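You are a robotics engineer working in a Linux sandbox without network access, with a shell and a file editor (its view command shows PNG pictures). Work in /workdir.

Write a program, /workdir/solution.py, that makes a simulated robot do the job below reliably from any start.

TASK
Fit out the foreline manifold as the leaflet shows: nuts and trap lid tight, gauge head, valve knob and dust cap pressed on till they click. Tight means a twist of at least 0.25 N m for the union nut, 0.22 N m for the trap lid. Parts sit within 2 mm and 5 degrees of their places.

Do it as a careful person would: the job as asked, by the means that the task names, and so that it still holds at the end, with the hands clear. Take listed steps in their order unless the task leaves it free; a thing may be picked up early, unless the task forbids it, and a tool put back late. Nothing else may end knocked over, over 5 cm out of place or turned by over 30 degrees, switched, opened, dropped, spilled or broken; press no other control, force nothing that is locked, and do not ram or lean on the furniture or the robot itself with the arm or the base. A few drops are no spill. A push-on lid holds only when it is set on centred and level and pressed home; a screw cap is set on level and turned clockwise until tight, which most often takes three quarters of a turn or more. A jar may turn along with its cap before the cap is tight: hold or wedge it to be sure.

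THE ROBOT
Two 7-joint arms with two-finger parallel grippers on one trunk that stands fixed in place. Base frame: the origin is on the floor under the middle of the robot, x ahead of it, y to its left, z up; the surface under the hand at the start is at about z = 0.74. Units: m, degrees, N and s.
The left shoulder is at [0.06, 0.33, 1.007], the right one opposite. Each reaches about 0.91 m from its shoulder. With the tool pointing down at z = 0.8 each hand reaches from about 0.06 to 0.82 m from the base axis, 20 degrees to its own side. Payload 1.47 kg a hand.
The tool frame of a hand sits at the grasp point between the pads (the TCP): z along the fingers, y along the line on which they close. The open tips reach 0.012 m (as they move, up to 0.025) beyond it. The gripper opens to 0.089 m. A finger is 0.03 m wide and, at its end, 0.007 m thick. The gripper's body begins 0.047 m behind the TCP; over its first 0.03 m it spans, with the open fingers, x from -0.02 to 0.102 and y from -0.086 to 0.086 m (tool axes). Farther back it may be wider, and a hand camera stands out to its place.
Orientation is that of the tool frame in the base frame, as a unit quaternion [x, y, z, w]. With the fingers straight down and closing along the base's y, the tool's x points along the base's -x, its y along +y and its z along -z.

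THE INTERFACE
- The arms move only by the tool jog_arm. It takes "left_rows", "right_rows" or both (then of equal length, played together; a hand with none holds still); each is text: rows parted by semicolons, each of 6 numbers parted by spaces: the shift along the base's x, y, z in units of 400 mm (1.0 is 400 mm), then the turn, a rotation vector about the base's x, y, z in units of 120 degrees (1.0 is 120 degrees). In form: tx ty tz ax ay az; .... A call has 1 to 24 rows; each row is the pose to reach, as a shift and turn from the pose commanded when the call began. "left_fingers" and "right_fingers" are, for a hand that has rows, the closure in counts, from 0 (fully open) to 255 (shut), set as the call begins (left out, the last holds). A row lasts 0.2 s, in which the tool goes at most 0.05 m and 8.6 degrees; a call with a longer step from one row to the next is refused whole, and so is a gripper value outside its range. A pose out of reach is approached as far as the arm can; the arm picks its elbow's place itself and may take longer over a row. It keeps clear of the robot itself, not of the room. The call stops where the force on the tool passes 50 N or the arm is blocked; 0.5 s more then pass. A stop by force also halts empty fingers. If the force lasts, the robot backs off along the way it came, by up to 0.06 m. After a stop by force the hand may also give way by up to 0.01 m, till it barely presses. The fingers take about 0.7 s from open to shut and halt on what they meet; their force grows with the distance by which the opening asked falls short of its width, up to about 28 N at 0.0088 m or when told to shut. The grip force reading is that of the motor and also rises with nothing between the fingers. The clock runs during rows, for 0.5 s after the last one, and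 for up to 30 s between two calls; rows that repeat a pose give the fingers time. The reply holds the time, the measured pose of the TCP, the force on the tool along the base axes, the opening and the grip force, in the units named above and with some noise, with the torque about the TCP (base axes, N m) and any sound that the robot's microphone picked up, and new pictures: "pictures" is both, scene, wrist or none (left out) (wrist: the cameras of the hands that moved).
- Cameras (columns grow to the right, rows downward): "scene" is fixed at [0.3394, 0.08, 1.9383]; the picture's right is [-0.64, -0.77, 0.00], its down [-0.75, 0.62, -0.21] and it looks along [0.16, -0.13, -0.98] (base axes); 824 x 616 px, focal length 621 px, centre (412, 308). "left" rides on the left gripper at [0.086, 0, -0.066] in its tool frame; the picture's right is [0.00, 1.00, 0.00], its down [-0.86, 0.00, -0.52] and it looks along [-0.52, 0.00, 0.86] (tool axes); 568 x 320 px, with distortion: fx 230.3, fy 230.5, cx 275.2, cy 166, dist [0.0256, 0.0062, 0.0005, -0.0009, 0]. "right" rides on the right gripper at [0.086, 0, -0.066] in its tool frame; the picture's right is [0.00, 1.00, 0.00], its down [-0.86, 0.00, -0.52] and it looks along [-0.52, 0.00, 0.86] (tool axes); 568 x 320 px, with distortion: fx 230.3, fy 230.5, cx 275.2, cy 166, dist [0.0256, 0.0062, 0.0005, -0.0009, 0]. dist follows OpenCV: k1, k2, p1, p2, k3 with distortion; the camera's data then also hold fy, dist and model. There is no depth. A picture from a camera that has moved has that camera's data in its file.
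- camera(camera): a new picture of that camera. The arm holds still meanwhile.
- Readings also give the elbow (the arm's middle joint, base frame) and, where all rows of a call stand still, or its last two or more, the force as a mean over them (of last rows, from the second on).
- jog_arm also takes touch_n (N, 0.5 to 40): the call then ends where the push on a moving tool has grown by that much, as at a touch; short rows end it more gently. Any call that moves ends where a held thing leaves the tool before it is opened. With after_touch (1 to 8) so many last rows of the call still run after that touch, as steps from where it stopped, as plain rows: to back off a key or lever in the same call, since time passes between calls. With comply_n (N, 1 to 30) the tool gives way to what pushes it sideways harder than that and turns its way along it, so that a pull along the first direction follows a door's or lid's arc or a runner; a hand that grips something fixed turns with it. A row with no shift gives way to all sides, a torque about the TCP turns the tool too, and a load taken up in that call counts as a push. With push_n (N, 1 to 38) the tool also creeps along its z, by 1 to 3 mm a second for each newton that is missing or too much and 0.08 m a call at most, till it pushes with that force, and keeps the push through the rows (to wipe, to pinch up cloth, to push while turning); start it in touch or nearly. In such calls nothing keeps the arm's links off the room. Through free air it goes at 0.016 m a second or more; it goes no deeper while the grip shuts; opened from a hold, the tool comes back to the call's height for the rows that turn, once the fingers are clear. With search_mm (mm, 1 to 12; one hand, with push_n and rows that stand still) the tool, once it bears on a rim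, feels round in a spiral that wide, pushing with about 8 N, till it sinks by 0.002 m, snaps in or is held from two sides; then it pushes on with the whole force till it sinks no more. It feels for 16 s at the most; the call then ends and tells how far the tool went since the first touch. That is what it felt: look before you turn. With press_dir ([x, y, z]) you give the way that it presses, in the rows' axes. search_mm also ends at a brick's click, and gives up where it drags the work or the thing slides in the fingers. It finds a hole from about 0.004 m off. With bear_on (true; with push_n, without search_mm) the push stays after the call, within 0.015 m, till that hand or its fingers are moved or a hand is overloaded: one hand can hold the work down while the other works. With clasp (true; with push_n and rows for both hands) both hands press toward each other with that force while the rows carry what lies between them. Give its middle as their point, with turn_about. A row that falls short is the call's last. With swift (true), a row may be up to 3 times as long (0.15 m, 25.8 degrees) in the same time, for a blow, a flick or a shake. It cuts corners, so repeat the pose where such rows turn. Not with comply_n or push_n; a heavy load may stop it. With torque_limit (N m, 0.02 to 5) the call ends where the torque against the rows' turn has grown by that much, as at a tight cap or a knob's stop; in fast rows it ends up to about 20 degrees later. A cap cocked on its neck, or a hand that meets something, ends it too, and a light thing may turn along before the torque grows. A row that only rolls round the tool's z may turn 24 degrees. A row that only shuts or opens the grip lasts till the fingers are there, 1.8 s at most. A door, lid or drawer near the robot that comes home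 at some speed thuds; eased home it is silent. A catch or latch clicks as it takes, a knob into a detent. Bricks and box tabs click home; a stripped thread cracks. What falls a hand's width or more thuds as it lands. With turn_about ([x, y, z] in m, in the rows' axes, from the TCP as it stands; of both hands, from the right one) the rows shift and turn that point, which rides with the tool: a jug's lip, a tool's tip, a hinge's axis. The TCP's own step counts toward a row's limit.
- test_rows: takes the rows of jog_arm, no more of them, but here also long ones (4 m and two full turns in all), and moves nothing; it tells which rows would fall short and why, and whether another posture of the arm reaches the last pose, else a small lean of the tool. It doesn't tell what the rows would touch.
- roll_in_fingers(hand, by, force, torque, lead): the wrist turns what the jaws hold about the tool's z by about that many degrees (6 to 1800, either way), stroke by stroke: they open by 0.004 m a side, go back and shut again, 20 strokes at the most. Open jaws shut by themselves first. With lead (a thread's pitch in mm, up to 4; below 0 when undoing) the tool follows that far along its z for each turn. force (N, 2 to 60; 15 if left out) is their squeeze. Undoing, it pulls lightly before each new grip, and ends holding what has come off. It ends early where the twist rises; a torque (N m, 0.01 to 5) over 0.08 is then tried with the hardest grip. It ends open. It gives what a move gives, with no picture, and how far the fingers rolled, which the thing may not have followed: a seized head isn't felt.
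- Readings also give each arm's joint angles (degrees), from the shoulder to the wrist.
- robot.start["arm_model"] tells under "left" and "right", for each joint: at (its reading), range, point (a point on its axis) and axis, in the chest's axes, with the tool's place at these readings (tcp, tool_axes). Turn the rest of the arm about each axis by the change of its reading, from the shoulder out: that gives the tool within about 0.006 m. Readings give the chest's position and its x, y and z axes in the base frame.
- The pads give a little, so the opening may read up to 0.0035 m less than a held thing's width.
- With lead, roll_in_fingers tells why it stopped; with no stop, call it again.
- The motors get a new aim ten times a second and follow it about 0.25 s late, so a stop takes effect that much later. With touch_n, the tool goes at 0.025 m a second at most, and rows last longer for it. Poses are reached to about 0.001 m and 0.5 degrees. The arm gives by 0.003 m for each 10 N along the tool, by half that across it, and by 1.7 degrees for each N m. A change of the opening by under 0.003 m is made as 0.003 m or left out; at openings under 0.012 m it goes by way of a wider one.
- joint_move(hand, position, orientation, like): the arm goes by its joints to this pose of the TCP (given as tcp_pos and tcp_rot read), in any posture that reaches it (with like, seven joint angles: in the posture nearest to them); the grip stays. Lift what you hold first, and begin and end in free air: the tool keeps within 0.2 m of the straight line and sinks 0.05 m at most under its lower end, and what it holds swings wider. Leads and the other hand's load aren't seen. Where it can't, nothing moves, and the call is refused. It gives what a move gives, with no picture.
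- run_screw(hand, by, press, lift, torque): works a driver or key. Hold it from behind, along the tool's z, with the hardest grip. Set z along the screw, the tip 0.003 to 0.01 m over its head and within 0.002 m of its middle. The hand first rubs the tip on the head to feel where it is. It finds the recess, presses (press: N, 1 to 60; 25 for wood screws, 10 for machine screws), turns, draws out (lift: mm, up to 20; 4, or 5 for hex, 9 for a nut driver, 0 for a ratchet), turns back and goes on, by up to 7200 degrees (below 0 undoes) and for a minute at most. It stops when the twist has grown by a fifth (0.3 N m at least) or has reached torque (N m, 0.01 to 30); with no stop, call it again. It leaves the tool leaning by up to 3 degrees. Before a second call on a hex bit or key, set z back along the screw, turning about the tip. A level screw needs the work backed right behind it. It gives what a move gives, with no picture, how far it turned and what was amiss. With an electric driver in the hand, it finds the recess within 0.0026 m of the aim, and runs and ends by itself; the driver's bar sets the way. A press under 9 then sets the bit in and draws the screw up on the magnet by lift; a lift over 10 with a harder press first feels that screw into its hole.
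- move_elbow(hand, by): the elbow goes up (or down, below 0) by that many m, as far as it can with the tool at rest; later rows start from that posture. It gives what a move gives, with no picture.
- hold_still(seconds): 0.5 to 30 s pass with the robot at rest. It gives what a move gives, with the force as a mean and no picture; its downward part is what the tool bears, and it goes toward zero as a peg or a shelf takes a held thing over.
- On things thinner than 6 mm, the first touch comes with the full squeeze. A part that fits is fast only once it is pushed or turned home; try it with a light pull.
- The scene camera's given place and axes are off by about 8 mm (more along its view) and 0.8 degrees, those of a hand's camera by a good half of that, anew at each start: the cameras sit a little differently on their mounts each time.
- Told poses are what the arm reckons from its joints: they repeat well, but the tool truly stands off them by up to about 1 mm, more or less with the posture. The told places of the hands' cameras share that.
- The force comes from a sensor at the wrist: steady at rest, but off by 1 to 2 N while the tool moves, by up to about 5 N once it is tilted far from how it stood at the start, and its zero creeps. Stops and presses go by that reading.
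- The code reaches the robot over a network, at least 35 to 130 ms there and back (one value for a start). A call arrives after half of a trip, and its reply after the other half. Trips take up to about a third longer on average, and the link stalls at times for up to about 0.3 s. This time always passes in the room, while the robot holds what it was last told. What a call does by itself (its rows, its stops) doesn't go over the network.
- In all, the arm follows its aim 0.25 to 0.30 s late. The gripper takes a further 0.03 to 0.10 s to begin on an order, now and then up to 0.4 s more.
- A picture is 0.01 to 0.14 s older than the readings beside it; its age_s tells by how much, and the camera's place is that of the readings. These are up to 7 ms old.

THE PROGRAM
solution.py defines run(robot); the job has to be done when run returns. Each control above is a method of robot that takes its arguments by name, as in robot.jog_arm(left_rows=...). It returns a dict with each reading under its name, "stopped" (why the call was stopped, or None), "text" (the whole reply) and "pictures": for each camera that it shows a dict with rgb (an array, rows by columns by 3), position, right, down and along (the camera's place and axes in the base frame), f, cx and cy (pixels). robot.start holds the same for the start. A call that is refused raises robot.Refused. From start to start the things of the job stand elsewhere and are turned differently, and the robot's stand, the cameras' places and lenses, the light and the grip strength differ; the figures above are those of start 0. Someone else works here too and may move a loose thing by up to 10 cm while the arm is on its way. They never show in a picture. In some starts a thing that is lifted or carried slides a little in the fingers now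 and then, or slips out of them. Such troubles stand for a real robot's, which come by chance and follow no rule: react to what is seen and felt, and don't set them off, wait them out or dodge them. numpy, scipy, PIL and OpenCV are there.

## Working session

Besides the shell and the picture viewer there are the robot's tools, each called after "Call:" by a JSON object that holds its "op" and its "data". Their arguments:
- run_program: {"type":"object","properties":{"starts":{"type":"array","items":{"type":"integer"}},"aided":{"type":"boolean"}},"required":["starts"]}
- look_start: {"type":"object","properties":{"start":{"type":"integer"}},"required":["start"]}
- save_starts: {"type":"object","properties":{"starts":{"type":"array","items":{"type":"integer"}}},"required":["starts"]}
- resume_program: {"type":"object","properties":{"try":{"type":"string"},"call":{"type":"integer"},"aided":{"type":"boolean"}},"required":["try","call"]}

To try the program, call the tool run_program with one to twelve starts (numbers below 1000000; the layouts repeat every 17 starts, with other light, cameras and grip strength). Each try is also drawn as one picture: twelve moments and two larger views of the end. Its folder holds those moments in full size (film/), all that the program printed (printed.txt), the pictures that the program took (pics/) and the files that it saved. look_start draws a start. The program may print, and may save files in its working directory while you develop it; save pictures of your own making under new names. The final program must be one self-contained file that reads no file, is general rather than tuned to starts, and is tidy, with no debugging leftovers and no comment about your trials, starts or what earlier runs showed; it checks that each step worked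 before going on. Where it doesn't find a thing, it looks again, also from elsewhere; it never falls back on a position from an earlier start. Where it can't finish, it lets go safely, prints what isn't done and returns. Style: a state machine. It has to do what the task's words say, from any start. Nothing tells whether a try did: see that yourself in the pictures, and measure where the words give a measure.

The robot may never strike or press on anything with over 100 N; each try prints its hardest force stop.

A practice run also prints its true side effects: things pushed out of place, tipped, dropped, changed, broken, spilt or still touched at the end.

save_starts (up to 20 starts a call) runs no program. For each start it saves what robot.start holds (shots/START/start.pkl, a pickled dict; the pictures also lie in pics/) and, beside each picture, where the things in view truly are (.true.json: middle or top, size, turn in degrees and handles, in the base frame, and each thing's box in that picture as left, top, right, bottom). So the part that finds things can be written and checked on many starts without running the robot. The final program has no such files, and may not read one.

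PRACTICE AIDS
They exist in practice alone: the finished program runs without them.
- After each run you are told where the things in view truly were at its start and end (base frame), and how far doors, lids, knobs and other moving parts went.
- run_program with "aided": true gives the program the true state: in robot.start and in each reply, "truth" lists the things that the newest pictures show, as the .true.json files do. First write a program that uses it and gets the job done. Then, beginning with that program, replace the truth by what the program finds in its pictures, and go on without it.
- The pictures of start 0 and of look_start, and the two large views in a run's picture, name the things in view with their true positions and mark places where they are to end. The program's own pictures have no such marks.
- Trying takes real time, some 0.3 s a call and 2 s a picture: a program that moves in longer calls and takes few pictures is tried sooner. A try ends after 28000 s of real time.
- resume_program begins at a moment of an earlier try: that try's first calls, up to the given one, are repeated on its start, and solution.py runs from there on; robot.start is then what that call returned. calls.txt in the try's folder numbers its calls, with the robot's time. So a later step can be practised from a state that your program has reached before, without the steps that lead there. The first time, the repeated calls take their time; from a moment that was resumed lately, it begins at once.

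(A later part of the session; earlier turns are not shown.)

```bash
cd /workdir/dev; cat src/e_arm.py src/f_plan.py
```

```text
# ---------------------------------------------------------------- the arms

STILL = (np.zeros(3), np.zeros(3))
CAMERA = np.array([0.0864, 0.0, -0.0656])


class Trouble(Exception):
    """A step did not go as it should."""


class Dropped(Trouble):
    """The part has left the fingers."""


@dataclass(eq=False)
class Pose:
    """A place of the TCP. The yaw is the bearing of the camera; the fingers tilt toward it."""
    position: np.ndarray
    yaw: float
    tilt: float = 0.0

    @property
    def axes(self):
        return Rotation.from_euler("yz", [-self.tilt, self.yaw], degrees=True).as_matrix() * [1, -1, -1]

    def shifted(self, shift):
        return replace(self, position=self.position + shift)

    def at_height(self, height):
        return self.shifted(UP * (height - self.position[2]))

    def carry(self, points):
        return points @ self.axes.T + self.position

    def holding(self, load):
        return Body(load.kind, self.carry(load.base), self.axes @ load.axis)


class Arm:
    """One arm with its gripper and camera. Its twist is the yaw against the way the arm points."""
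    STRETCH, WRIST_BACK, WRIST_ASIDE = 0.636, 0.247, 0.076

    def __init__(self, robot, side, readings):
        model = robot.start["arm_model"][side]
        self.robot, self.side, self.readings = robot, side, readings
        self.shoulder = np.add(readings["chest position"], model["point"][1])
        self.shoulder_sense = np.sign(model["axis"][0][2])
        self.wrist_sense = -np.sign(np.dot(model["axis"][6], model["tool_axes"][2]))
        self.correction = np.zeros(6)
        self.rims = {}
        self.load, self.load_width = None, 0.0
        self.clicked = self.parked = False

    def read(self, name):
        return np.array(self.readings[f"{self.side}_{name}"], float)

    @property
    def position(self):
        return self.read("tcp_pos")

    @property
    def axes(self):
        return Rotation.from_quat(self.read("tcp_rot")).as_matrix()

    @property
    def pose(self):
        camera = self.axes[:, 0]
        tilt = float(np.degrees(np.arcsin(camera[2])))
        return Pose(self.position, bearing(camera), tilt if abs(tilt) > 2 else 0.0)

    @property
    def opening(self):
        return float(self.read("grip_width"))

    @property
    def wrist_angle(self):
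        return float(self.wrist_sense * self.read("joint angles")[6])

    @property
    def contorted(self):
        """Whether the shoulder has turned away from the hand: the told poses are then off by millimetres."""
        _, lift, roll = np.abs(self.read("joint angles")[:3])
        return roll > 65 and lift > 22

    @property
    def held(self):
        """The part in the fingers, in the base frame."""
        return Body(self.load.kind, self.position + self.axes @ self.load.base, self.axes @ self.load.axis)

    def take_up(self, body):
        self.load = Body(body.kind, (body.base - self.position) @ self.axes, body.axis @ self.axes)
        self.load_width = self.opening

    def aim(self, point):
        return bearing(point - self.shoulder)

    def twist(self, pose):
        return wrap(pose.yaw - self.aim(pose.position))

    def stretch(self, pose):
        """How far from the shoulder the wrist is at this pose."""
        along = pose.axes[:, 2]
        back = self.shoulder - pose.position + along * self.WRIST_BACK
        return float(np.hypot(back @ along, np.linalg.norm(np.cross(back, along)) - self.WRIST_ASIDE))

    def reaches(self, pose):
        return 0.11 < self.stretch(pose) < self.STRETCH and abs(self.twist(pose)) <= 150

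    def within_reach(self, point, twist):
        """The upright pose nearest to a point that the arm reaches."""
        aim, radius = self.aim(point), max(apart(point, self.shoulder), 0.25)
        while True:
            pose = Pose(np.append(self.shoulder[:2] + heading(aim) * radius, point[2]), aim + twist)
            if self.stretch(pose) < self.STRETCH - 0.01:
                return pose
            radius -= 0.01

    def forearm(self, pose):
        """Points under the forearm, as low as it can hang at this pose."""
        wrist = pose.position - self.WRIST_BACK * pose.axes[:, 2]
        line = wrist + np.outer(np.linspace(0, 0.5, 12), self.shoulder - wrist)
        side = np.append(heading(self.aim(wrist) + 90), 0)
        return np.concatenate([line - UP * 0.075 + side * k for k in (-0.045, 0, 0.045)])

    def blocks(self):
        """Boxes round the whole arm."""
        elbow, wrist = self.read("elbow"), self.position - 0.26 * self.axes[:, 2]
        return [box_between(self.shoulder - 0.2 * UP, self.shoulder, 0.07),
                box_between(self.shoulder, elbow, 0.08), box_between(elbow, wrist, 0.1),
                Block(self.position, self.axes, (-0.06, -0.095, -0.3), (0.125, 0.095, 0.03))]

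    def look(self):
        self.send([STILL], pictures="wrist")
        picture = dict(self.readings["pictures"][self.side], position=self.position + self.axes @ CAMERA)
        return View(picture, self.correction, finger_blocks(self.position, self.axes, self.opening, 1.2 * MM))

    def note(self, reply):
        self.readings.update(reply)
        self.clicked |= any(line.startswith("heard") and ("snap" in line or "click" in line)
                            for line in reply["text"].splitlines())
        if self.load and (self.opening < self.load_width / 2 or "left the tool" in (reply["stopped"] or "")):
            raise Dropped(f"the {self.load.kind} left the fingers")
        return reply["stopped"]

    def send(self, steps, opening=None, **options):
        """Runs rows of a shift and a rotation vector from here; returns why they stopped, if they did."""
        rows = "; ".join(" ".join(f"{v:.6f}" for v in (*np.divide(shift, 0.4), *np.divide(turn, 120)))
                         for shift, turn in steps)
        options[f"{self.side}_rows"] = rows
        if opening is not None:
            options[f"{self.side}_fingers"] = int(np.clip(round((0.0887 - opening) / 0.000349), 0, 255))
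        return self.note(self.robot.jog_arm(**options))

    def step_to(self, pose):
        turn = Rotation.from_matrix(pose.axes @ self.axes.T).as_rotvec(degrees=True)
        return pose.position - self.position, turn

    def set_fingers(self, opening):
        self.send([STILL], opening)

    def let_go(self, opening):
        self.load = None
        self.set_fingers(opening)

    def slide(self, pose, pace=0.04, **options):
        """Goes straight to a pose nearby, by `pace` a row; returns why it stopped, if it did."""
        shift, turn = self.step_to(pose)
        count = max(int(np.linalg.norm(shift) / pace), int(np.linalg.norm(turn) / 8)) + 1
        shares = np.linspace(0, 1, min(count, 23) + 1)[1:].tolist() + [1.0] * (pace > 5 * MM)
        return self.send([(shift * share, turn * share) for share in shares], **options)

    def go(self, pose, pace=0.04, **options):
        stopped = self.slide(pose, pace, **options)
        if stopped:
            raise Trouble(f"the {self.side} hand was stopped: {stopped}")

    def path(self, start, goal, shares):
        """Poses along a straight way that bends round the shoulder and keeps the wrist off its stops."""
        first = self.twist(start)
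        first += 360 * round((self.wrist_angle - first) / 360)
        poses = []
        for share in shares:
            position = start.position + share * (goal.position - start.position)
            least = min(0.24, apart(start.position, self.shoulder), apart(goal.position, self.shoulder))
            radius = max(apart(position, self.shoulder), least)
            position[:2] = self.shoulder[:2] + heading(self.aim(position)) * radius
            yaw = self.aim(position) + first + share * (self.twist(goal) - first)
            poses.append(Pose(position, yaw, start.tilt + share * (goal.tilt - start.tilt)))
        return poses

    def swing(self, goal, opening=None):
        """Goes along the path to a pose, in free air."""
        start, shares = self.pose, np.linspace(0, 1, 120)
        fine = self.path(start, goal, shares)
        effort = np.cumsum([0] + [max(np.linalg.norm(b.position - a.position) / 0.04,
                                      np.hypot(wrap(b.yaw - a.yaw), b.tilt - a.tilt) / 7) + 1e-6
                                  for a, b in zip(fine, fine[1:])])
        poses = self.path(start, goal, np.interp(np.linspace(0, effort[-1], int(effort[-1]) + 2)[1:], effort, shares))
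        for first in range(0, len(poses), 22):
            stage = poses[first:first + 22]
            stopped = self.send([self.step_to(pose) for pose in stage + stage[-1:]], opening)
            shift, turn = self.step_to(stage[-1])
            if stopped or np.linalg.norm(shift) > 6 * MM or np.linalg.norm(turn) > 4:
                raise Trouble(f"the {self.side} hand did not get there: {stopped or 'out of reach'}")

    def lofty(self, pose):
        """A pose high over the bench that has the aim and the twist of another."""
        aim = self.aim(pose.position)
        return Pose(self.shoulder + np.append(0.47 * heading(aim), 0.04), aim + self.twist(pose))

    def jump(self, pose):
        """Goes by its joints from one high pose to another, and ends with its links in one upright plane."""
        like = [self.shoulder_sense * self.aim(pose.position), 0, 0, 110, 0, 75, self.wrist_sense * self.twist(pose)]
        self.note(self.robot.joint_move(hand=self.side, position=pose.position.tolist(), like=like,
                                        orientation=Rotation.from_matrix(pose.axes).as_quat().tolist()))
        dev("JUMP", self.side, self.read("joint angles"), (self.position - pose.position).round(4))  #dev

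    def raise_elbow(self):
        """Brings the elbow back over the line from the shoulder to the wrist, if it has swung aside."""
        wrist = self.position - self.WRIST_BACK * self.axes[:, 2]
        aside = (self.read("elbow") - self.shoulder)[:2] @ heading(self.aim(wrist) + 90)
        if abs(aside) > 0.11:
            self.note(self.robot.move_elbow(hand=self.side, by=0.2))
            dev("ELBOW", round(aside, 3), self.read("elbow"), self.read("joint angles"), round((self.read("elbow") - self.shoulder)[:2] @ heading(self.aim(wrist) + 90), 3))  #dev

    def roll(self, angle, pace=22.0, sink=0.0, **options):
        """Turns the tool about its own axis; a positive angle is anticlockwise from above."""
        axis, count = -self.axes[:, 2], min(24, int(abs(angle) / pace) + 1)
        return self.send([(-axis * sink * k / count, axis * angle * k / count)
                          for k in range(1, count + 1)], **options)

    def feel_down(self, pose, beyond=3 * MM):
        """Comes down on something that should be touched at this pose; returns whether it was."""
        if self.position[2] > pose.position[2] + 4.5 * MM:
            if self.slide(pose.shifted(UP * 3.5 * MM), 5 * MM, touch_n=4):
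                return True
        return bool(self.slide(pose.shifted(-UP * beyond), MM, touch_n=3))

    def push(self, pose, limit, enough=lambda force: False):
        """Pushes from a light touch down toward a pose, giving way sideways; then eases off.

        It ends at a limit of force, or at a force that is enough. Returns the height that the TCP got to.
        """
        wound, calm = np.zeros(3), self.read("wrist_force")
        for _ in range(60):
            before, force = self.position, self.read("wrist_force") - calm
            shift, turn = self.step_to(pose)
            dev("PUSH", force.round(1), (shift * 1e3).round(1), (wound * 1e3).round(1), self.clicked)  #dev
            if force[2] > limit or shift[2] > -0.3 * MM or wound[2] < -0.035 or enough(force[2]):
                break
            shift = np.append((0.6 * shift[:2] + 0.12 * MM * force[:2]).clip(-MM, MM), -1.5 * MM)
            if self.send([(shift, turn / 2)]):
                wound = np.zeros(3)
                break
            wound += shift - (self.position - before)
        height = float(self.position[2])
        self.send([(-wound * share, np.zeros(3)) for share in (0.33, 0.67, 1, 1)])
        return height


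# ---------------------------------------------------------------- grips and free ways

@dataclass(frozen=True)
class Hold:
    """The band by which a part is taken: its width, and its lower and upper edge over the part's bottom."""
    width: float
    low: float
    high: float


HOLDS = {kind: Hold(*np.multiply(band, MM)) for kind, band in {
    "drying cartridge": (12.7, 36.5, 46), "small ring": (34.7, 2.5, 8), "large ring": (48.0, 2.5, 8),
    "gauge tube": (23.8, 12, 40), "valve housing": (23.8, 12, 35), "blanking stopper": (19.6, 10, 31),
    "hose nozzle": (23.7, 10, 29), "union nut": (51.0, 7, 24), "trap lid": (57.4, 7, 25),
    "gauge head": (39.1, 10, 36), "valve knob": (34.0, 3, 15), "dust cap": (20.5, 5, 22)}.items()}
PAD = 0.015
HOVER = 0.062


def tip_drop(opening, tilt):
    """How far under the TCP the lowest corner of a finger is."""
    across, along = heading(tilt)
    return tip_reach(opening) * across + PAD * abs(along)


def grip_pose(body, yaw, tilt):
    """The pose in which the shut fingers hold an upright part by its band."""
    hold, (cos, sin) = HOLDS[body.kind], heading(tilt)
    behind = min(PAD * cos, 0.25 * (hold.high - hold.low) * cos / max(sin, 1e-6))
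    low = hold.low - (MM if tilt else 0)
    corner = body.base + np.append(-behind * heading(yaw), low)
    pose = Pose(corner, yaw, tilt)
    return pose.shifted(pose.axes @ [PAD, 0, -tip_reach(hold.width)])


def girth(kind):
    """The longest straight wall of a part, by which it is taken when it is not upright."""
    shape = SHAPES[kind]
    wall = shape.runs[:, 1].argmax()
    radius, low = shape.corners[wall]
    return Hold(2 * radius, low, low + shape.runs[wall, 1])


@lru_cache(maxsize=None)
def pinch(kind, lean, tilts):
    """Where an upset part's bottom has to be in the tool's frame to be held well at these tilts of the tool.

    The lean, at the first tilt, is toward the camera. The pads stay off the bench and off a flange.
    """
    hold, tip = girth(kind), tip_reach(girth(kind).width)
    frames = [Pose(np.zeros(3), 0.0, tilt).axes for tilt in tilts]
    axis = np.array([heading(lean)[1], 0, heading(lean)[0]]) @ frames[0]
    pad = Block(np.zeros(3), np.eye(3), (-PAD, 0, tip - 0.036), (PAD, 1e-6, tip)).skin(3 * MM)
    band, best = np.outer(np.linspace(hold.low, hold.high, 25), axis), (3 * MM, None)
    for x, back in itertools.product(np.arange(-20, 21) * MM, np.arange(-8, 26) * MM):
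        body = Body(kind, np.array([x, 0, tip - back]) - band[12], axis)
        along, line = (pad - body.base) @ axis, body.base + band
        aside = np.linalg.norm(pad - body.base - np.outer(along, axis), axis=1)
        over = min(((pad - body.base) @ frame[2]).min() + body.extent(-frame[2]) for frame in frames)
        flange = hold.low > 0 and ((along < hold.low + 2 * MM) & (aside < body.shape.radius)).any()
        depth = np.minimum(PAD - np.abs(line[:, 0]), tip - line[:, 2]).clip(0, 5 * MM) / (5 * MM)
        worth = depth.mean() * (hold.high - hold.low) + 0.3 * min(over, 5 * MM) - 0.02 * abs(x)
        if over > 2 * MM and not flange and worth > best[0]:
            best = worth, body.base
    return best[1]


def setting_pose(load, spot, yaw, tilt):
    """The pose in which a part in the fingers rests on a spot."""
    pose = Pose(np.zeros(3), yaw, tilt)
    return pose.shifted(spot - pose.holding(load).foot)


def skin_of(opening, load=None):
    """Points on the hand and on the part in it, in the tool's frame."""
    points = hand_skin(round(opening, 3))
    if load is None:
        return points
    rings = [circle(load.shape.radius, 16) + UP * z for z in (0, load.shape.height)]
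    return np.concatenate([points, np.concatenate(rings) @ load.frame.T + load.base])


class Terrain:
    """What the hand has to keep clear of. Beyond the work area low things may stand unseen."""

    def __init__(self, manifold, leaflet, area, bodies):
        self.manifold, self.leaflet, self.area = manifold, leaflet, area
        posts = []
        for body in bodies:
            shape = body.shape
            if not body.upright:
                posts.append((*body.middle[:2], body.spread, body.top))
                continue
            upper = shape.corners[shape.corners[:, 1] > shape.wall, 0].max(initial=0.0)
            posts += [(*body.base[:2], shape.radius, body.base[2] + shape.wall),
                      (*body.base[:2], upper, body.base[2] + shape.height)]
        self.posts = np.array(posts)
        self.screens = manifold.blocks()[:1] + [box_round(body, 0) for body in bodies if body.top > BENCH + 0.04]

    def clearance(self, points):
        """The least distance from any of the points to anything but the bench itself."""
        points = points[points[:, 2] < BENCH + 0.3]
        if not len(points):
            return 1.0
        sheet = (points - self.leaflet.origin) @ self.leaflet.axes
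        gaps = [np.max([-sheet[:, 0], np.abs(sheet[:, 1]) - Leaflet.HALF,
                        points[:, 2] - BENCH - 0.27], 0).min() - 4 * MM]
        points = points[points[:, 2] < BENCH + 0.16]
        if len(points):
            for block in self.manifold.blocks():
                local = (points - block.origin) @ block.axes
                outside = np.maximum(np.maximum(block.low - local, local - block.high), 0)
                gaps.append(np.linalg.norm(outside, axis=1).min())
            within = 0.09 - (points[:, :2] @ self.area[:, :2].T + self.area[:, 2]).max(1)
            gaps.append(np.maximum(np.maximum(within, points[:, 2] - BENCH - 0.11), 6 * MM).min())
            near = ((self.posts[:, :2] > points[:, :2].min(0) - 0.06)
                    & (self.posts[:, :2] < points[:, :2].max(0) + 0.06)).all(1)
            for x, y, radius, top in self.posts[near]:
                low = points[points[:, 2] < top + 0.03]
                aside = np.maximum(np.hypot(low[:, 0] - x, low[:, 1] - y) - radius, 0)
                gaps.append(np.hypot(aside, np.maximum(low[:, 2] - top, 0)).min(initial=1.0))
        return float(min(gaps))


@dataclass(eq=False)
class Grip:
    """A way for an arm to take a part off the bench. To turn the part over, it sets it down at `then`."""
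    arm: Arm
    body: Body
    pose: Pose
    width: float
    opening: float = 0.0
    then: Pose = None
    clearance: float = 0.0
    cost: float = 0.0

    @property
    def above(self):
        """The pose over it with the finger tips higher than any loose part."""
        return self.pose.at_height(BENCH + HOVER + tip_drop(self.opening, self.pose.tilt))

    @property
    def low_down(self):
        """Whether the tips come so near the bench that they feel for it first."""
        return not self.body.upright or HOLDS[self.body.kind].low < 0.02


def hidden_share(body, pose, terrain):
    """How much of a part the manifold hides from the camera of a hand at this pose."""
    points = body.middle + np.concatenate([circle(body.shape.radius, 8) + UP * z * body.shape.height
                                           for z in (-0.4, 0.2)])
    return float(np.any([block.hides(points, pose.carry(CAMERA)) for block in terrain.screens], 0).mean())


def try_grip(arm, body, terrain, yaw, tilt, *later_tilt):
    """The best grip at this yaw and tilt, or None where the arm cannot make one."""
    if body.upright:
        plain = Grip(arm, body, grip_pose(body, yaw, tilt), HOLDS[body.kind].width)
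    else:
        lean = round(body.lean) * (1 if body.axis[:2] @ heading(yaw) >= 0 else -1)
        base, pose = pinch(body.kind, lean, (round(tilt), *later_tilt)), Pose(body.base, yaw, tilt)
        if base is None:
            return None
        plain = Grip(arm, body, pose.shifted(-pose.axes @ base), girth(body.kind).width)
        if later_tilt:
            plain.then = setting_pose(Body(body.kind, base, body.axis @ pose.axes), body.foot, yaw, *later_tilt)
    wide = 2 * body.shape.radius if plain.low_down else plain.width
    turned, found = [plain.then] * len(later_tilt), []
    if not all(arm.reaches(pose.shifted(UP * rise)) for pose in [plain.pose, *turned] for rise in (0, 0.08)):
        return None
    asides = (0, 7 * MM, -7 * MM) if tilt == 0 and not body.lying else (0,)
    for aside, play in itertools.product(asides, (0.016, 0.009)):
        grip = replace(plain, pose=plain.pose.shifted(plain.pose.axes[:, 0] * aside), opening=wide + play)
        lowest = grip.pose.at_height(BENCH + tip_drop(grip.opening, tilt)) if grip.low_down else grip.pose
        grip.clearance = min(terrain.clearance(np.concatenate([pose.carry(skin_of(grip.opening)),
                                                               arm.forearm(pose)]))
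                             for pose in [lowest, *turned])
        if grip.clearance > 2.5 * MM:
            grip.cost = (60 * MM / min(grip.clearance, 0.016) + 0.3 * abs(tilt) * (not later_tilt)
                         + max(abs(arm.twist(grip.pose)) - 110, 0) / 12 + abs(wrap(yaw - arm.pose.yaw)) / 120
                         + 1.5 * (play < 0.012) + 5 * bool(aside))
            found.append(grip)
        if grip.clearance > 8 * MM:
            break
    return min(found, key=lambda grip: grip.cost, default=None)


def grips(arm, body, terrain, tilts):
    """The ways to take a part at the least tilt that allows a good one, the best first."""
    found, aim = [], arm.aim(body.middle)
    for tilt in tilts:
        twists = wrap(bearing(body.axis) - aim + np.array([0, 180])) if body.lying else np.arange(-140, 141, 10)
        widest = 148 if abs(tilt) <= 10 else 60 if tilt <= 45 else 20
        found += filter(None, (try_grip(arm, body, terrain, aim + twist, tilt)
                               for twist in twists if abs(twist) <= widest))
        if any(grip.clearance > 8 * MM for grip in found):
            break
    return sorted(found, key=lambda grip: grip.cost)


def turning_grips(arm, body, terrain):
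    """The ways to turn an upset part toward upright where it lies, by tilting the hand in the arm's plane."""
    found, aim = [], arm.aim(body.middle)
    for sense, turn, least in itertools.product((1, -1), (90, 75), (-10, -20, -30)):
        yaw = bearing(sense * body.axis) if body.lying else aim
        if (abs(wrap(yaw - aim)) < 20 and apart(body.middle, arm.shoulder) > 0.4
                and least + turn <= 65 and (turn == 90 or body.lean - turn < 30)):
            grip = try_grip(arm, body, terrain, yaw, *(least, least + turn)[::sense])
            if grip:
                grip.cost += (90 - turn) / 8
                found.append(grip)
    return sorted(found, key=lambda grip: grip.cost)


def viewpoints(grip, terrain):
    """Poses from which to look at a part before taking it, the best first.

    The camera measures best across its view, and the fingers centre the part along the other
    way. So a part that is to go straight to its port is best seen from the side.
    """
    arm, found = grip.arm, []
    over = Pose(grip.body.foot + UP * (HOVER + tip_reach(grip.opening)), grip.pose.yaw)
    for turn, rise in itertools.product((90, -90, 0, 45, -45), (0, 0.03, 0.06)):
        pose = replace(over, yaw=over.yaw + turn).shifted(UP * rise)
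        if (arm.reaches(pose.shifted(UP * 0.02)) and turn not in [entry[1] for entry in found]
                and terrain.clearance(pose.carry(skin_of(grip.opening))) > 8 * MM):
            askew = abs(turn) / 90 if grip.body.lying else 1 - abs(turn) / 90
            found.append((3 * askew + 30 * rise + 10 * hidden_share(grip.body, pose, terrain)
                          + abs(arm.twist(pose) - arm.wrist_angle) / 200, turn, pose))
    return [entry[2] for entry in sorted(found, key=lambda entry: entry[0])[:2]] + [grip.above]


def cross_over(arm, goal, terrain, opening=None):
    """Takes the hand up as far as need be, and across to over a pose."""
    start = arm.pose
    skin = skin_of(max(arm.opening, opening or 0.0), arm.load)
    skin = skin[skin[:, 2] > (-0.13 if max(start.tilt, goal.tilt) < 30 else -0.3)]
    count = int(apart(start.position, goal.position) / 0.015 + abs(arm.twist(goal) - arm.wrist_angle) / 8
                + abs(goal.tilt - start.tilt) / 8) + 2
    way = np.concatenate([pose.at_height(0.0).carry(skin)
                          for pose in arm.path(start, goal, np.linspace(0, 1, count))])
    height = max(BENCH + 0.06 - way[:, 2].min(), min(start.position[2], goal.position[2]))
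    while terrain.clearance(way + UP * height) < (0.016 if arm.load else 0.01) and height < BENCH + 0.33:
        height += 0.008
    if start.position[2] < height - 2 * MM:
        arm.go(start.at_height(height))
    arm.swing(goal.at_height(max(height, goal.position[2])), opening)


def travel(arm, goal, terrain, opening=None):
    """Takes the hand to a pose in free air, in the arm's plain posture."""
    if not arm.parked and not arm.contorted:
        cross_over(arm, goal, terrain, opening)
    if arm.parked or arm.contorted:
        if not arm.parked:
            cross_over(arm, arm.lofty(arm.pose), terrain)
        arm.jump(arm.lofty(goal))
        arm.parked = False
        cross_over(arm, goal, terrain, opening)
    arm.raise_elbow()
    if np.linalg.norm(arm.position - goal.position) > 2 * MM:
        arm.go(goal, 0.03)


# ---------------------------------------------------------------- camera calibration

def bore_marks(view, manifold, search):
    """Where the middles of the small ports' rims show in a view."""
    marks = []
    for port in SMALL_PORTS:
        socket = manifold.socket(port)
        rim = socket.base + UP * socket.shape.height
        if view.sees(rim + circle(0.015, 8)).all() and view.pixel_size(rim) < 2.6 * MM:
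            body, quality = fit_edges(view, socket, LEVEL * 3 * MM, search)
            if quality > 0.3:
                marks.append((view, port, view.project(body.base + UP * body.shape.height)))
    return marks


def adjust(marks, manifold, camera_doubt, manifold_doubt):
    """The camera's correction and the manifold's place that agree best with the marks."""
    doubts = np.concatenate([np.repeat(camera_doubt, 3), manifold_doubt])

    def solution(x):
        values = x * doubts
        return values[:6], Manifold(manifold.origin + values[6:9], manifold.angle + values[9])

    def misses(x):
        correction, placed = solution(x)
        for view in {mark[0] for mark in marks}:
            view.correct(correction)
        return np.concatenate([(view.project(placed.at(0, PORTS[port], RIM)) - pixel) / 0.4
                               for view, port, pixel in marks] + [x])

    x = least_squares(misses, np.zeros(10), loss="soft_l1", f_scale=2.0).x
    return (*solution(x), 0.4 * float(np.median(np.abs(misses(x)[:-10]))) if marks else np.inf)
```

```bash
cd /workdir/dev; sed -n 1,400p src/g_job.py
```

```text
# ---------------------------------------------------------------- the job

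@dataclass(frozen=True)
class Fit:
    """Heights of a part's bottom over the rim of its port, and how it is made fast.

    It meets its mate at `entry` if it is off centre. It is on once it has passed `on`, comes to
    rest at `seat` and ends at `home`. The finger tips feel its top when they are open by `span`;
    if they get deeper than its top by more than `slack`, it is not there.
    """
    entry: float
    on: float
    seat: float
    home: float
    span: float = 0.0
    slack: float = 3 * MM
    torque: float = 0.0
    clicks: bool = False
    snug: bool = False

    @property
    def pressed(self):
        return self.clicks or self.snug

    def is_on(self, depth):
        return self.home - 2.5 * MM < depth < self.on


def fit(*heights, **fastening):
    return Fit(*np.multiply(heights, MM), **fastening)


FITS = {
    "drying cartridge": fit(0, -8, -8, -34, snug=True),
    "small ring": fit(0, -1.4, -3, -3), "large ring": fit(0, -1.4, -3, -3, 28),
    "gauge tube": fit(8, 5.9, 5, 5), "valve housing": fit(8, 5.9, 5, 5),
    "blanking stopper": fit(8, 5.9, 5, 5), "hose nozzle": fit(8, 5.9, 5, 5),
    "union nut": fit(0.3, -0.9, -2.5, -9, 34, 2.2, torque=0.25),
    "trap lid": fit(0.3, -0.9, -2.5, -9, torque=0.22),
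    "gauge head": fit(56.5, 55, 54, 47, clicks=True),
    "valve knob": fit(50.7, 46.5, 43.3, 41.8, clicks=True),
    "dust cap": fit(56, 48, 37, 35.6, 0, 1.2, clicks=True),
}
LEAFLET_STEPS = (
    (2, "drying cartridge", "trap"),
    (3, "large ring", "trap"), *((3, "small ring", port) for port in SMALL_PORTS),
    (4, "gauge tube", "gauge"), (4, "valve housing", "vent"),
    (4, "blanking stopper", "spare"), (4, "hose nozzle", "pump"),
    (5, "trap lid", "trap"), *((5, "union nut", port) for port in SMALL_PORTS),
    (6, "gauge head", "gauge"), (6, "valve knob", "vent"), (6, "dust cap", "pump"),
)
TILTS = tuple(range(0, 66, 5))
PITCH = 2.2 * MM
TRIES = 30


@dataclass(eq=False)
class Task:
    """One part for one port. Its body is the part once it is on; `fast` is screwed or pressed home."""
    step: int
    kind: str
    port: str
    body: Body = None
    fast: bool = False
    done: bool = False
    tries: int = 0
    misfits: int = 0

    def __str__(self):
        return f"{self.kind} on the {self.port} port"


class Job:
    """The state machine. Each state is a method that returns the next one, or None at the end."""

    def __init__(self, robot):
        readings = dict(robot.start)
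        self.robot = robot
        self.arms = [Arm(robot, side, readings) for side in ("right", "left")]
        self.tasks = [Task(*entry) for entry in LEAFLET_STEPS]
        self.manifold = self.leaflet = self.first_scene = None
        self.scene_marks, self.scene_correction = [], np.zeros(6)
        self.loose, self.footprint = [], []
        self.upset, self.lookouts, self.spurned = set(), {}, []
        self.stems = {}
        self.arm, self.task, self.grip = None, self.tasks[0], None
        self.level, self.relay, self.misfit = BENCH, False, False

    def run(self, first=None):
        state = self.find_work
        state = first or state  #dev
        while state and self.task.tries <= TRIES:
            dev("STATE", state.__name__, self.task, self.arm and self.arm.side)  #dev
            try:
                state = state()
            except (Trouble, self.robot.Refused) as trouble:
                print(f"setback: {trouble}")
                state = self.recover(trouble)
        self.finish()

    # ------------------------------------------------------------ what is known

    @property
    def open_tasks(self):
        return [task for task in self.tasks if not task.done]

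    def on_port(self, task, depth):
        socket = self.manifold.socket(task.port)
        return Body(task.kind, socket.base + UP * (socket.shape.height + depth))

    def built(self, finished=False):
        """The ports with what is on them now, or with what will be on them in the end."""
        return ([self.manifold.socket(port) for port in PORTS]
                + [task.body or self.on_port(task, FITS[task.kind].home)
                   for task in self.tasks if task.body or finished])

    def stack_top(self, port):
        return max([self.manifold.socket(port).top]
                   + [task.body.top for task in self.tasks if task.port == port and task.body])

    def doubt_port(self, port):
        """Has the last part on a port examined again, unless it is fast."""
        for task in [task for task in self.tasks if task.port == port and task.body][-1:]:
            task.done = task.done and task.fast

    def work_area(self):
        """The edges of the part of the bench that is known to hold only things of the job."""
        corners = [self.manifold.at(x, y, 0) for x in (-0.1, 0.1) for y in (-0.21, 0.21)]
        corners += self.footprint + [s.body.foot for s in self.loose if s.worth > 1.05]
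        return ConvexHull(np.array(corners)[:, :2]).equations

    def loose_but(self, body):
        return [s for s in self.loose if body is None or apart(s.body.middle, body.middle) > 0.012]

    def terrain(self, without=None, finished=False):
        loose = [s.body for s in self.loose_but(without)]
        return Terrain(self.manifold, self.leaflet, self.work_area(), self.built(finished) + loose)

    def in_zone(self, points):
        local = (points - self.manifold.origin) @ level_axes(self.manifold.angle)
        return (np.abs(local[..., 0] - 0.01) < 0.34) & (np.abs(local[..., 1]) < 0.56)

    def scene(self):
        """A picture of the scene with the arms out of its way."""
        eye = np.array(self.robot.start["pictures"]["scene"]["position"])
        floor = disc_grid(np.array([0.5, 0.0, BENCH]), 0.35, 0.03)
        for arm in self.arms:
            self.park(arm)
        hidden = {arm: np.any([block.hides(floor, eye) for block in arm.blocks()], 0).mean()
                  for arm in self.arms}
        dev("HIDDEN", list(hidden.values()))  #dev
        if max(hidden.values()) > 0.25:
            self.park(max(hidden, key=hidden.get), -55)
        picture = self.robot.camera(camera="scene")["pictures"]["scene"]
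        return View(picture, self.scene_correction, [block for arm in self.arms for block in arm.blocks()])

    def survey(self, view, middle, radius, extra=()):
        """Brings the list of loose parts up to date within a circle; returns what the view shows there."""
        blocks = self.manifold.blocks() + self.leaflet.blocks()
        bench = Bench(view, self.in_zone, blocks + [box_round(body) for body in [*self.built(), *extra]])
        places = disc_grid(np.append(middle[:2], BENCH), radius, 4 * MM)
        places = places[self.in_zone(places) & view.inside(view.project(places))]
        within = [s for s in self.loose if apart(s.body.middle, middle) < radius - 0.01]
        known = [s.body for s in within if view.pixel_size(s.body.middle) < CLOSE_PIXEL]
        shown = [s for s in within if bench.share_shown(s.body) > 0.8]
        seen = bench.parts(places, dict.fromkeys(task.kind for task in self.tasks if not task.body),
                           self.upset, known)
        dev("SEEN", [(s.body.kind, s.body.foot[:2].round(4).tolist(), round(s.body.lean), round(s.colours, 2), round(s.edges, 2), round(s.share, 2)) for s in seen])  #dev
        better = [new for new in seen if not any(touching(new.body, old.body) and new.share < min(0.8, old.share)
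                                                 for old in self.loose)]
        gone = [old for old in shown if not any(touching(new.body, old.body) for new in seen)]
        self.loose = better + [old for old in self.loose
                               if old not in gone and not any(touching(new.body, old.body) for new in better)]
        return seen

    def wanted(self, kind):
        return [task for task in self.tasks if task.kind == kind and not task.body]

    def sightings(self, kind):
        """The likeliest loose parts of a kind, no more than are still wanted."""
        found = sorted((s for s in self.loose if s.body.kind == kind), key=lambda s: -s.worth)
        return [s.body for s in found[:len(self.wanted(kind))]]

    def lose(self, body):
        """Forgets where a part was, and has it sought from there outward."""
        self.loose = self.loose_but(body)
        self.lookouts[body.kind] = ([(body.middle, twist) for twist in (0, 130, -130)]
                                    + self.round_of_lookouts(body.middle))

    def round_of_lookouts(self, first):
        """Spots to look at with a twist of the hand for each; None stands for the scene camera."""
        spots = [self.manifold.at(x, y, 0) for x in (-0.16, 0.05) for y in np.linspace(-0.4, 0.4, 5)]
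        twist = (20, 130, -70, -130, 70)[self.task.tries % 5]
        return [None] + [(spot, twist) for spot in sorted(spots, key=lambda spot: apart(spot, first))]

    # ------------------------------------------------------------ moves that several states use

    def park(self, arm, outward=55):
        aim = outward * np.sign(arm.shoulder[1])
        spot = arm.shoulder + np.append(0.27 * heading(aim), 0.07)
        if np.linalg.norm(arm.position - spot) > 0.02:
            if self.leaflet and not arm.parked:
                cross_over(arm, arm.lofty(arm.pose), self.terrain())
            arm.jump(Pose(spot, aim + np.clip(arm.wrist_angle, -90, 90)))
        arm.parked = True

    def use(self, arm):
        for other in self.arms:
            if other is not arm:
                self.park(other)
        self.arm = arm

    def port_yaw(self, point):
        """The yaw at a port: the fingers close across the manifold, clear of the next ports."""
        twists = wrap(self.manifold.angle + np.array([90, -90]) - self.arm.aim(point))
        costs = np.abs(twists) + 1000 * (np.abs(twists) > 135) + np.abs(twists - self.arm.wrist_angle)
        return self.arm.aim(point) + twists[costs.argmin()]

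    def serves(self, arm, port):
        """Whether an arm works at a port: with ease, or because the other one is no nearer."""
        stretches = {one: one.stretch(Pose(self.manifold.at(0, PORTS[port], 0.17), 0.0)) for one in self.arms}
        return stretches[arm] < max(0.615, min(stretches.values()) + 0.004)

    def servers(self, port):
        return [arm for arm in self.arms if port in arm.rims]

    # ------------------------------------------------------------ states: finding the work

    def find_work(self):
        views = [self.scene()]
        manifold, contrast = find_manifold(views[0])
        lookouts = [(arm, y, twist) for twist in (140, -100) for y in (0.1, 0.35) for arm in self.arms]
        while contrast < 0.9 and lookouts:
            arm, y, twist = lookouts.pop(0)
            self.use(arm)
            arm.parked = False
            arm.jump(arm.within_reach(np.array([0.5, y * np.sign(arm.shoulder[1]), BENCH + 0.32]), twist))
            views.append(arm.look())
            manifold, contrast = max((manifold, contrast), find_manifold(views[-1]), key=lambda pair: pair[1])
        if contrast < 0.6:
            print("the manifold is not to be seen")
            return None
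        self.manifold, self.leaflet = manifold, find_leaflet(views, manifold)
        dev("MANIFOLD", manifold, contrast, self.leaflet)  #dev
        self.first_scene, self.scene_marks = views[0], bore_marks(views[0], manifold, 4 * MM)
        return self.calibrate

    def calibrate(self):
        """Learns how each camera sits, and where each hand finds the rims of its ports."""
        for arm in sorted(self.arms, key=lambda arm: apart(arm.shoulder, self.manifold.origin)):
            if not arm.rims and any(self.serves(arm, port) for port in PORTS):
                self.calibrate_arm(arm)
        for port in PORTS:
            if not self.servers(port):
                print(f"no hand reaches the {port} port")
                return None
        self.scene_correction = adjust(self.scene_marks, self.manifold, (0.007, 0.008), [1e-5] * 4)[0]
        self.first_scene.correct(self.scene_correction)
        self.leaflet = find_leaflet([self.first_scene], self.manifold)
        dev("LEAFLET", self.leaflet, self.scene_correction)  #dev
        self.survey(self.first_scene, self.manifold.origin, 0.66)
        self.footprint = [s.body.foot for s in self.loose if s.worth > 1.05]
        return self.choose

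    def calibrate_arm(self, arm):
        self.use(arm)
        nearest = min(SMALL_PORTS, key=lambda port: apart(self.manifold.socket(port).base, arm.shoulder))
        anchor = self.manifold.at(0, np.clip(PORTS[nearest], -0.1, 0.02), 0.19 + 0.02 * (self.task.tries % 3))
        doubt, views, marks = (0.004, 0.006), [], []
        for twist in np.array([110, 0, -110]) * (1 if arm.wrist_angle > 0 else -1):
            travel(arm, arm.within_reach(anchor, twist), self.terrain(), 0.085)
            views.append(arm.look())
            guess, contrast = find_manifold(views[-1], self.manifold)
            if contrast > 0.45:
                marks += bore_marks(views[-1], guess, 5 * MM)
        correction, placed, miss = adjust(marks, self.manifold, doubt, (0.02, 0.02, 0.001, 1.5))
        dev("CAL1", arm.side, len(marks), miss, correction, placed)  #dev
        if len(marks) < 4 or miss > 1:
            raise Trouble(f"the {arm.side} camera does not show the ports clearly")
        self.manifold = Manifold(np.append(placed.origin[:2], BENCH), placed.angle)
        felt = {port: self.feel_port(port) for port in PORTS if self.serves(arm, port)}
        rise = np.mean([height - self.manifold.socket(port).top for port, (_, height) in felt.items()])
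        placed = Manifold(self.manifold.origin + UP * rise, placed.angle)
        views += [view for pair, _ in felt.values() for view in pair]
        for search in (5 * MM, 2.5 * MM, 2.5 * MM):
            for view in views:
                view.correct(correction)
            marks = [mark for view in views for mark in bore_marks(view, placed, search)]
            correction, placed, miss = adjust(marks, placed, doubt, (0.005, 0.005, 0.0001, 0.5))
        for port, (pair, height) in felt.items():
            socket = placed.socket(port)
            fits = [fit_edges(view, socket, LEVEL * 2 * MM, 2 * MM) for view in pair]
            clear = min(quality for _, quality in fits) > 0.25
            middle = np.mean([body.base for body, _ in fits], 0) if clear else socket.base
            arm.rims[port] = np.append(middle[:2], height)
            dev("PORT", port, arm.rims[port], [(((b.base - socket.base)[:2] * 1e3).round(2).tolist(), round(q, 2)) for b, q in fits])  #dev
        dev("CAL2", arm.side, len(marks), miss, correction, placed)  #dev
        arm.correction = correction
        self.manifold = Manifold(np.append(placed.origin[:2], BENCH), placed.angle)

    def feel_port(self, port):
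        """Views of a port from two opposite sides, whose errors cancel, and the felt height of its rim."""
        arm, socket = self.arm, self.manifold.socket(port)
        top, opening = np.append(socket.base[:2], socket.top), 2 * socket.shape.radius - 0.013
        pose = Pose(top + UP * 0.06, arm.aim(top) + (90 if arm.wrist_angle > 0 else -90))
        travel(arm, pose, self.terrain(), 0.07)
        views = [arm.look()]
        arm.roll(-2 * arm.twist(pose))
        views.append(arm.look())
        touch = Pose(top + UP * tip_reach(opening), arm.pose.yaw)
        arm.go(touch.shifted(UP * 0.008), 0.015, opening=opening)
        if not arm.feel_down(touch, 4 * MM):
            raise Trouble(f"the rim of the {port} port is not where it seemed")
        return views, arm.position[2] - tip_reach(arm.opening)

    # ------------------------------------------------------------ states: choosing and finding a part

    def onward_grips(self, task, body, terrain):
        """The grips that bring a part on: straight to its port, or toward upright if it is upset."""
        if body.upright:
            return [grip for arm in self.servers(task.port) for grip in grips(arm, body, terrain, [0])]
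        return [grip for arm in self.arms for grip in turning_grips(arm, body, terrain)]

    def price(self, grip):
        failures = sum(arm is grip.arm and apart(pose.position, grip.pose.position) < 0.03
                       and abs(wrap(pose.yaw - grip.pose.yaw)) < 35 for arm, pose in self.spurned)
        return grip.cost + 3 * (grip.arm is not self.arm) + 30 * (not grip.arm.rims) + 12 * failures

    def relays(self, task, body):
        """Options of price, task, grip and whether the part is set down on the bench again."""
        terrain = self.terrain(body)
        return [(self.price(grip) + 15, task, grip, True)
                for arm in self.arms for grip in grips(arm, body, terrain, TILTS)]

    def step_options(self, tasks):
        """The options for the parts of one step, as far as the first task that has a good one."""
        options = []
        for task in tasks:
            for body in self.sightings(task.kind):
                way = 10 * apart(body.middle, self.manifold.socket(task.port).base)
                found = [(self.price(grip), task, grip, not body.upright)
                         for grip in self.onward_grips(task, body, self.terrain(body))]
                if not any(option[0] < 18 for option in found):
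                    found += self.relays(task, body)
                options += [(price + way, *rest) for price, *rest in found]
            if any(option[0] < 12 for option in options):
                break
        return options

    def early_options(self):
        """The options for fetching a part that the fitted manifold would shut in."""
        for task in self.open_tasks:
            for body in self.sightings(task.kind) * (task.tries < 2):
                terrain = self.terrain(body, finished=True)
                if not any(grip.clearance > 7 * MM
                           for arm in self.arms for grip in grips(arm, body, terrain, TILTS)):
                    options = self.relays(task, body)
                    if options:
                        return options
        return []

    def clearing_options(self, body):
        """The options for moving away the parts that stand next to one."""
        return [option for task in self.open_tasks for other in self.sightings(task.kind)
                if 0 < apart(other.middle, body.middle) < 0.085 for option in self.relays(task, other)]

    def choose(self):
        """Picks the next part of the leaflet's present step, and the hand and grip for it."""
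        checkpoint(self)  #dev
        if not self.open_tasks:
            return None
        for self.task in self.open_tasks:
            if self.task.body:
                return self.examine
        tasks = [task for task in self.open_tasks if task.step == self.open_tasks[0].step]
        for self.task in tasks:
            if len(self.sightings(self.task.kind)) < len(self.wanted(self.task.kind)):
                return self.search
        body = self.sightings(self.task.kind)[0]
        before_fittings = tasks[0].step == 4 and len(tasks) == len(SMALL_PORTS)
        options = ((before_fittings and self.early_options()) or self.step_options(tasks)
                   or self.clearing_options(body))
        if not options:
            self.lose(body)
            raise Trouble(f"no hand can get at the {body.kind}")
        _, self.task, self.grip, self.relay = min(options, key=lambda option: option[0])
        self.task.tries += 1
        dev("CHOSE", self.task, self.grip.arm.side, self.grip.body.foot.round(4), "lean %.0f yaw %.0f tilt %.0f clr %.1f cost %.1f" % (self.grip.body.lean, self.grip.pose.yaw, self.grip.pose.tilt, self.grip.clearance * 1e3, self.grip.cost), "relay" * self.relay, self.grip.then and self.grip.then.tilt)  #dev
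        return self.approach

    def search(self):
        """Looks for a missing part from the next lookout."""
        kind, origin = self.task.kind, self.manifold.origin
        lookouts = self.lookouts.setdefault(kind, self.round_of_lookouts(origin))
        if not lookouts:
            del self.lookouts[kind]
            self.upset.add(kind)
            self.task.tries += 5
```

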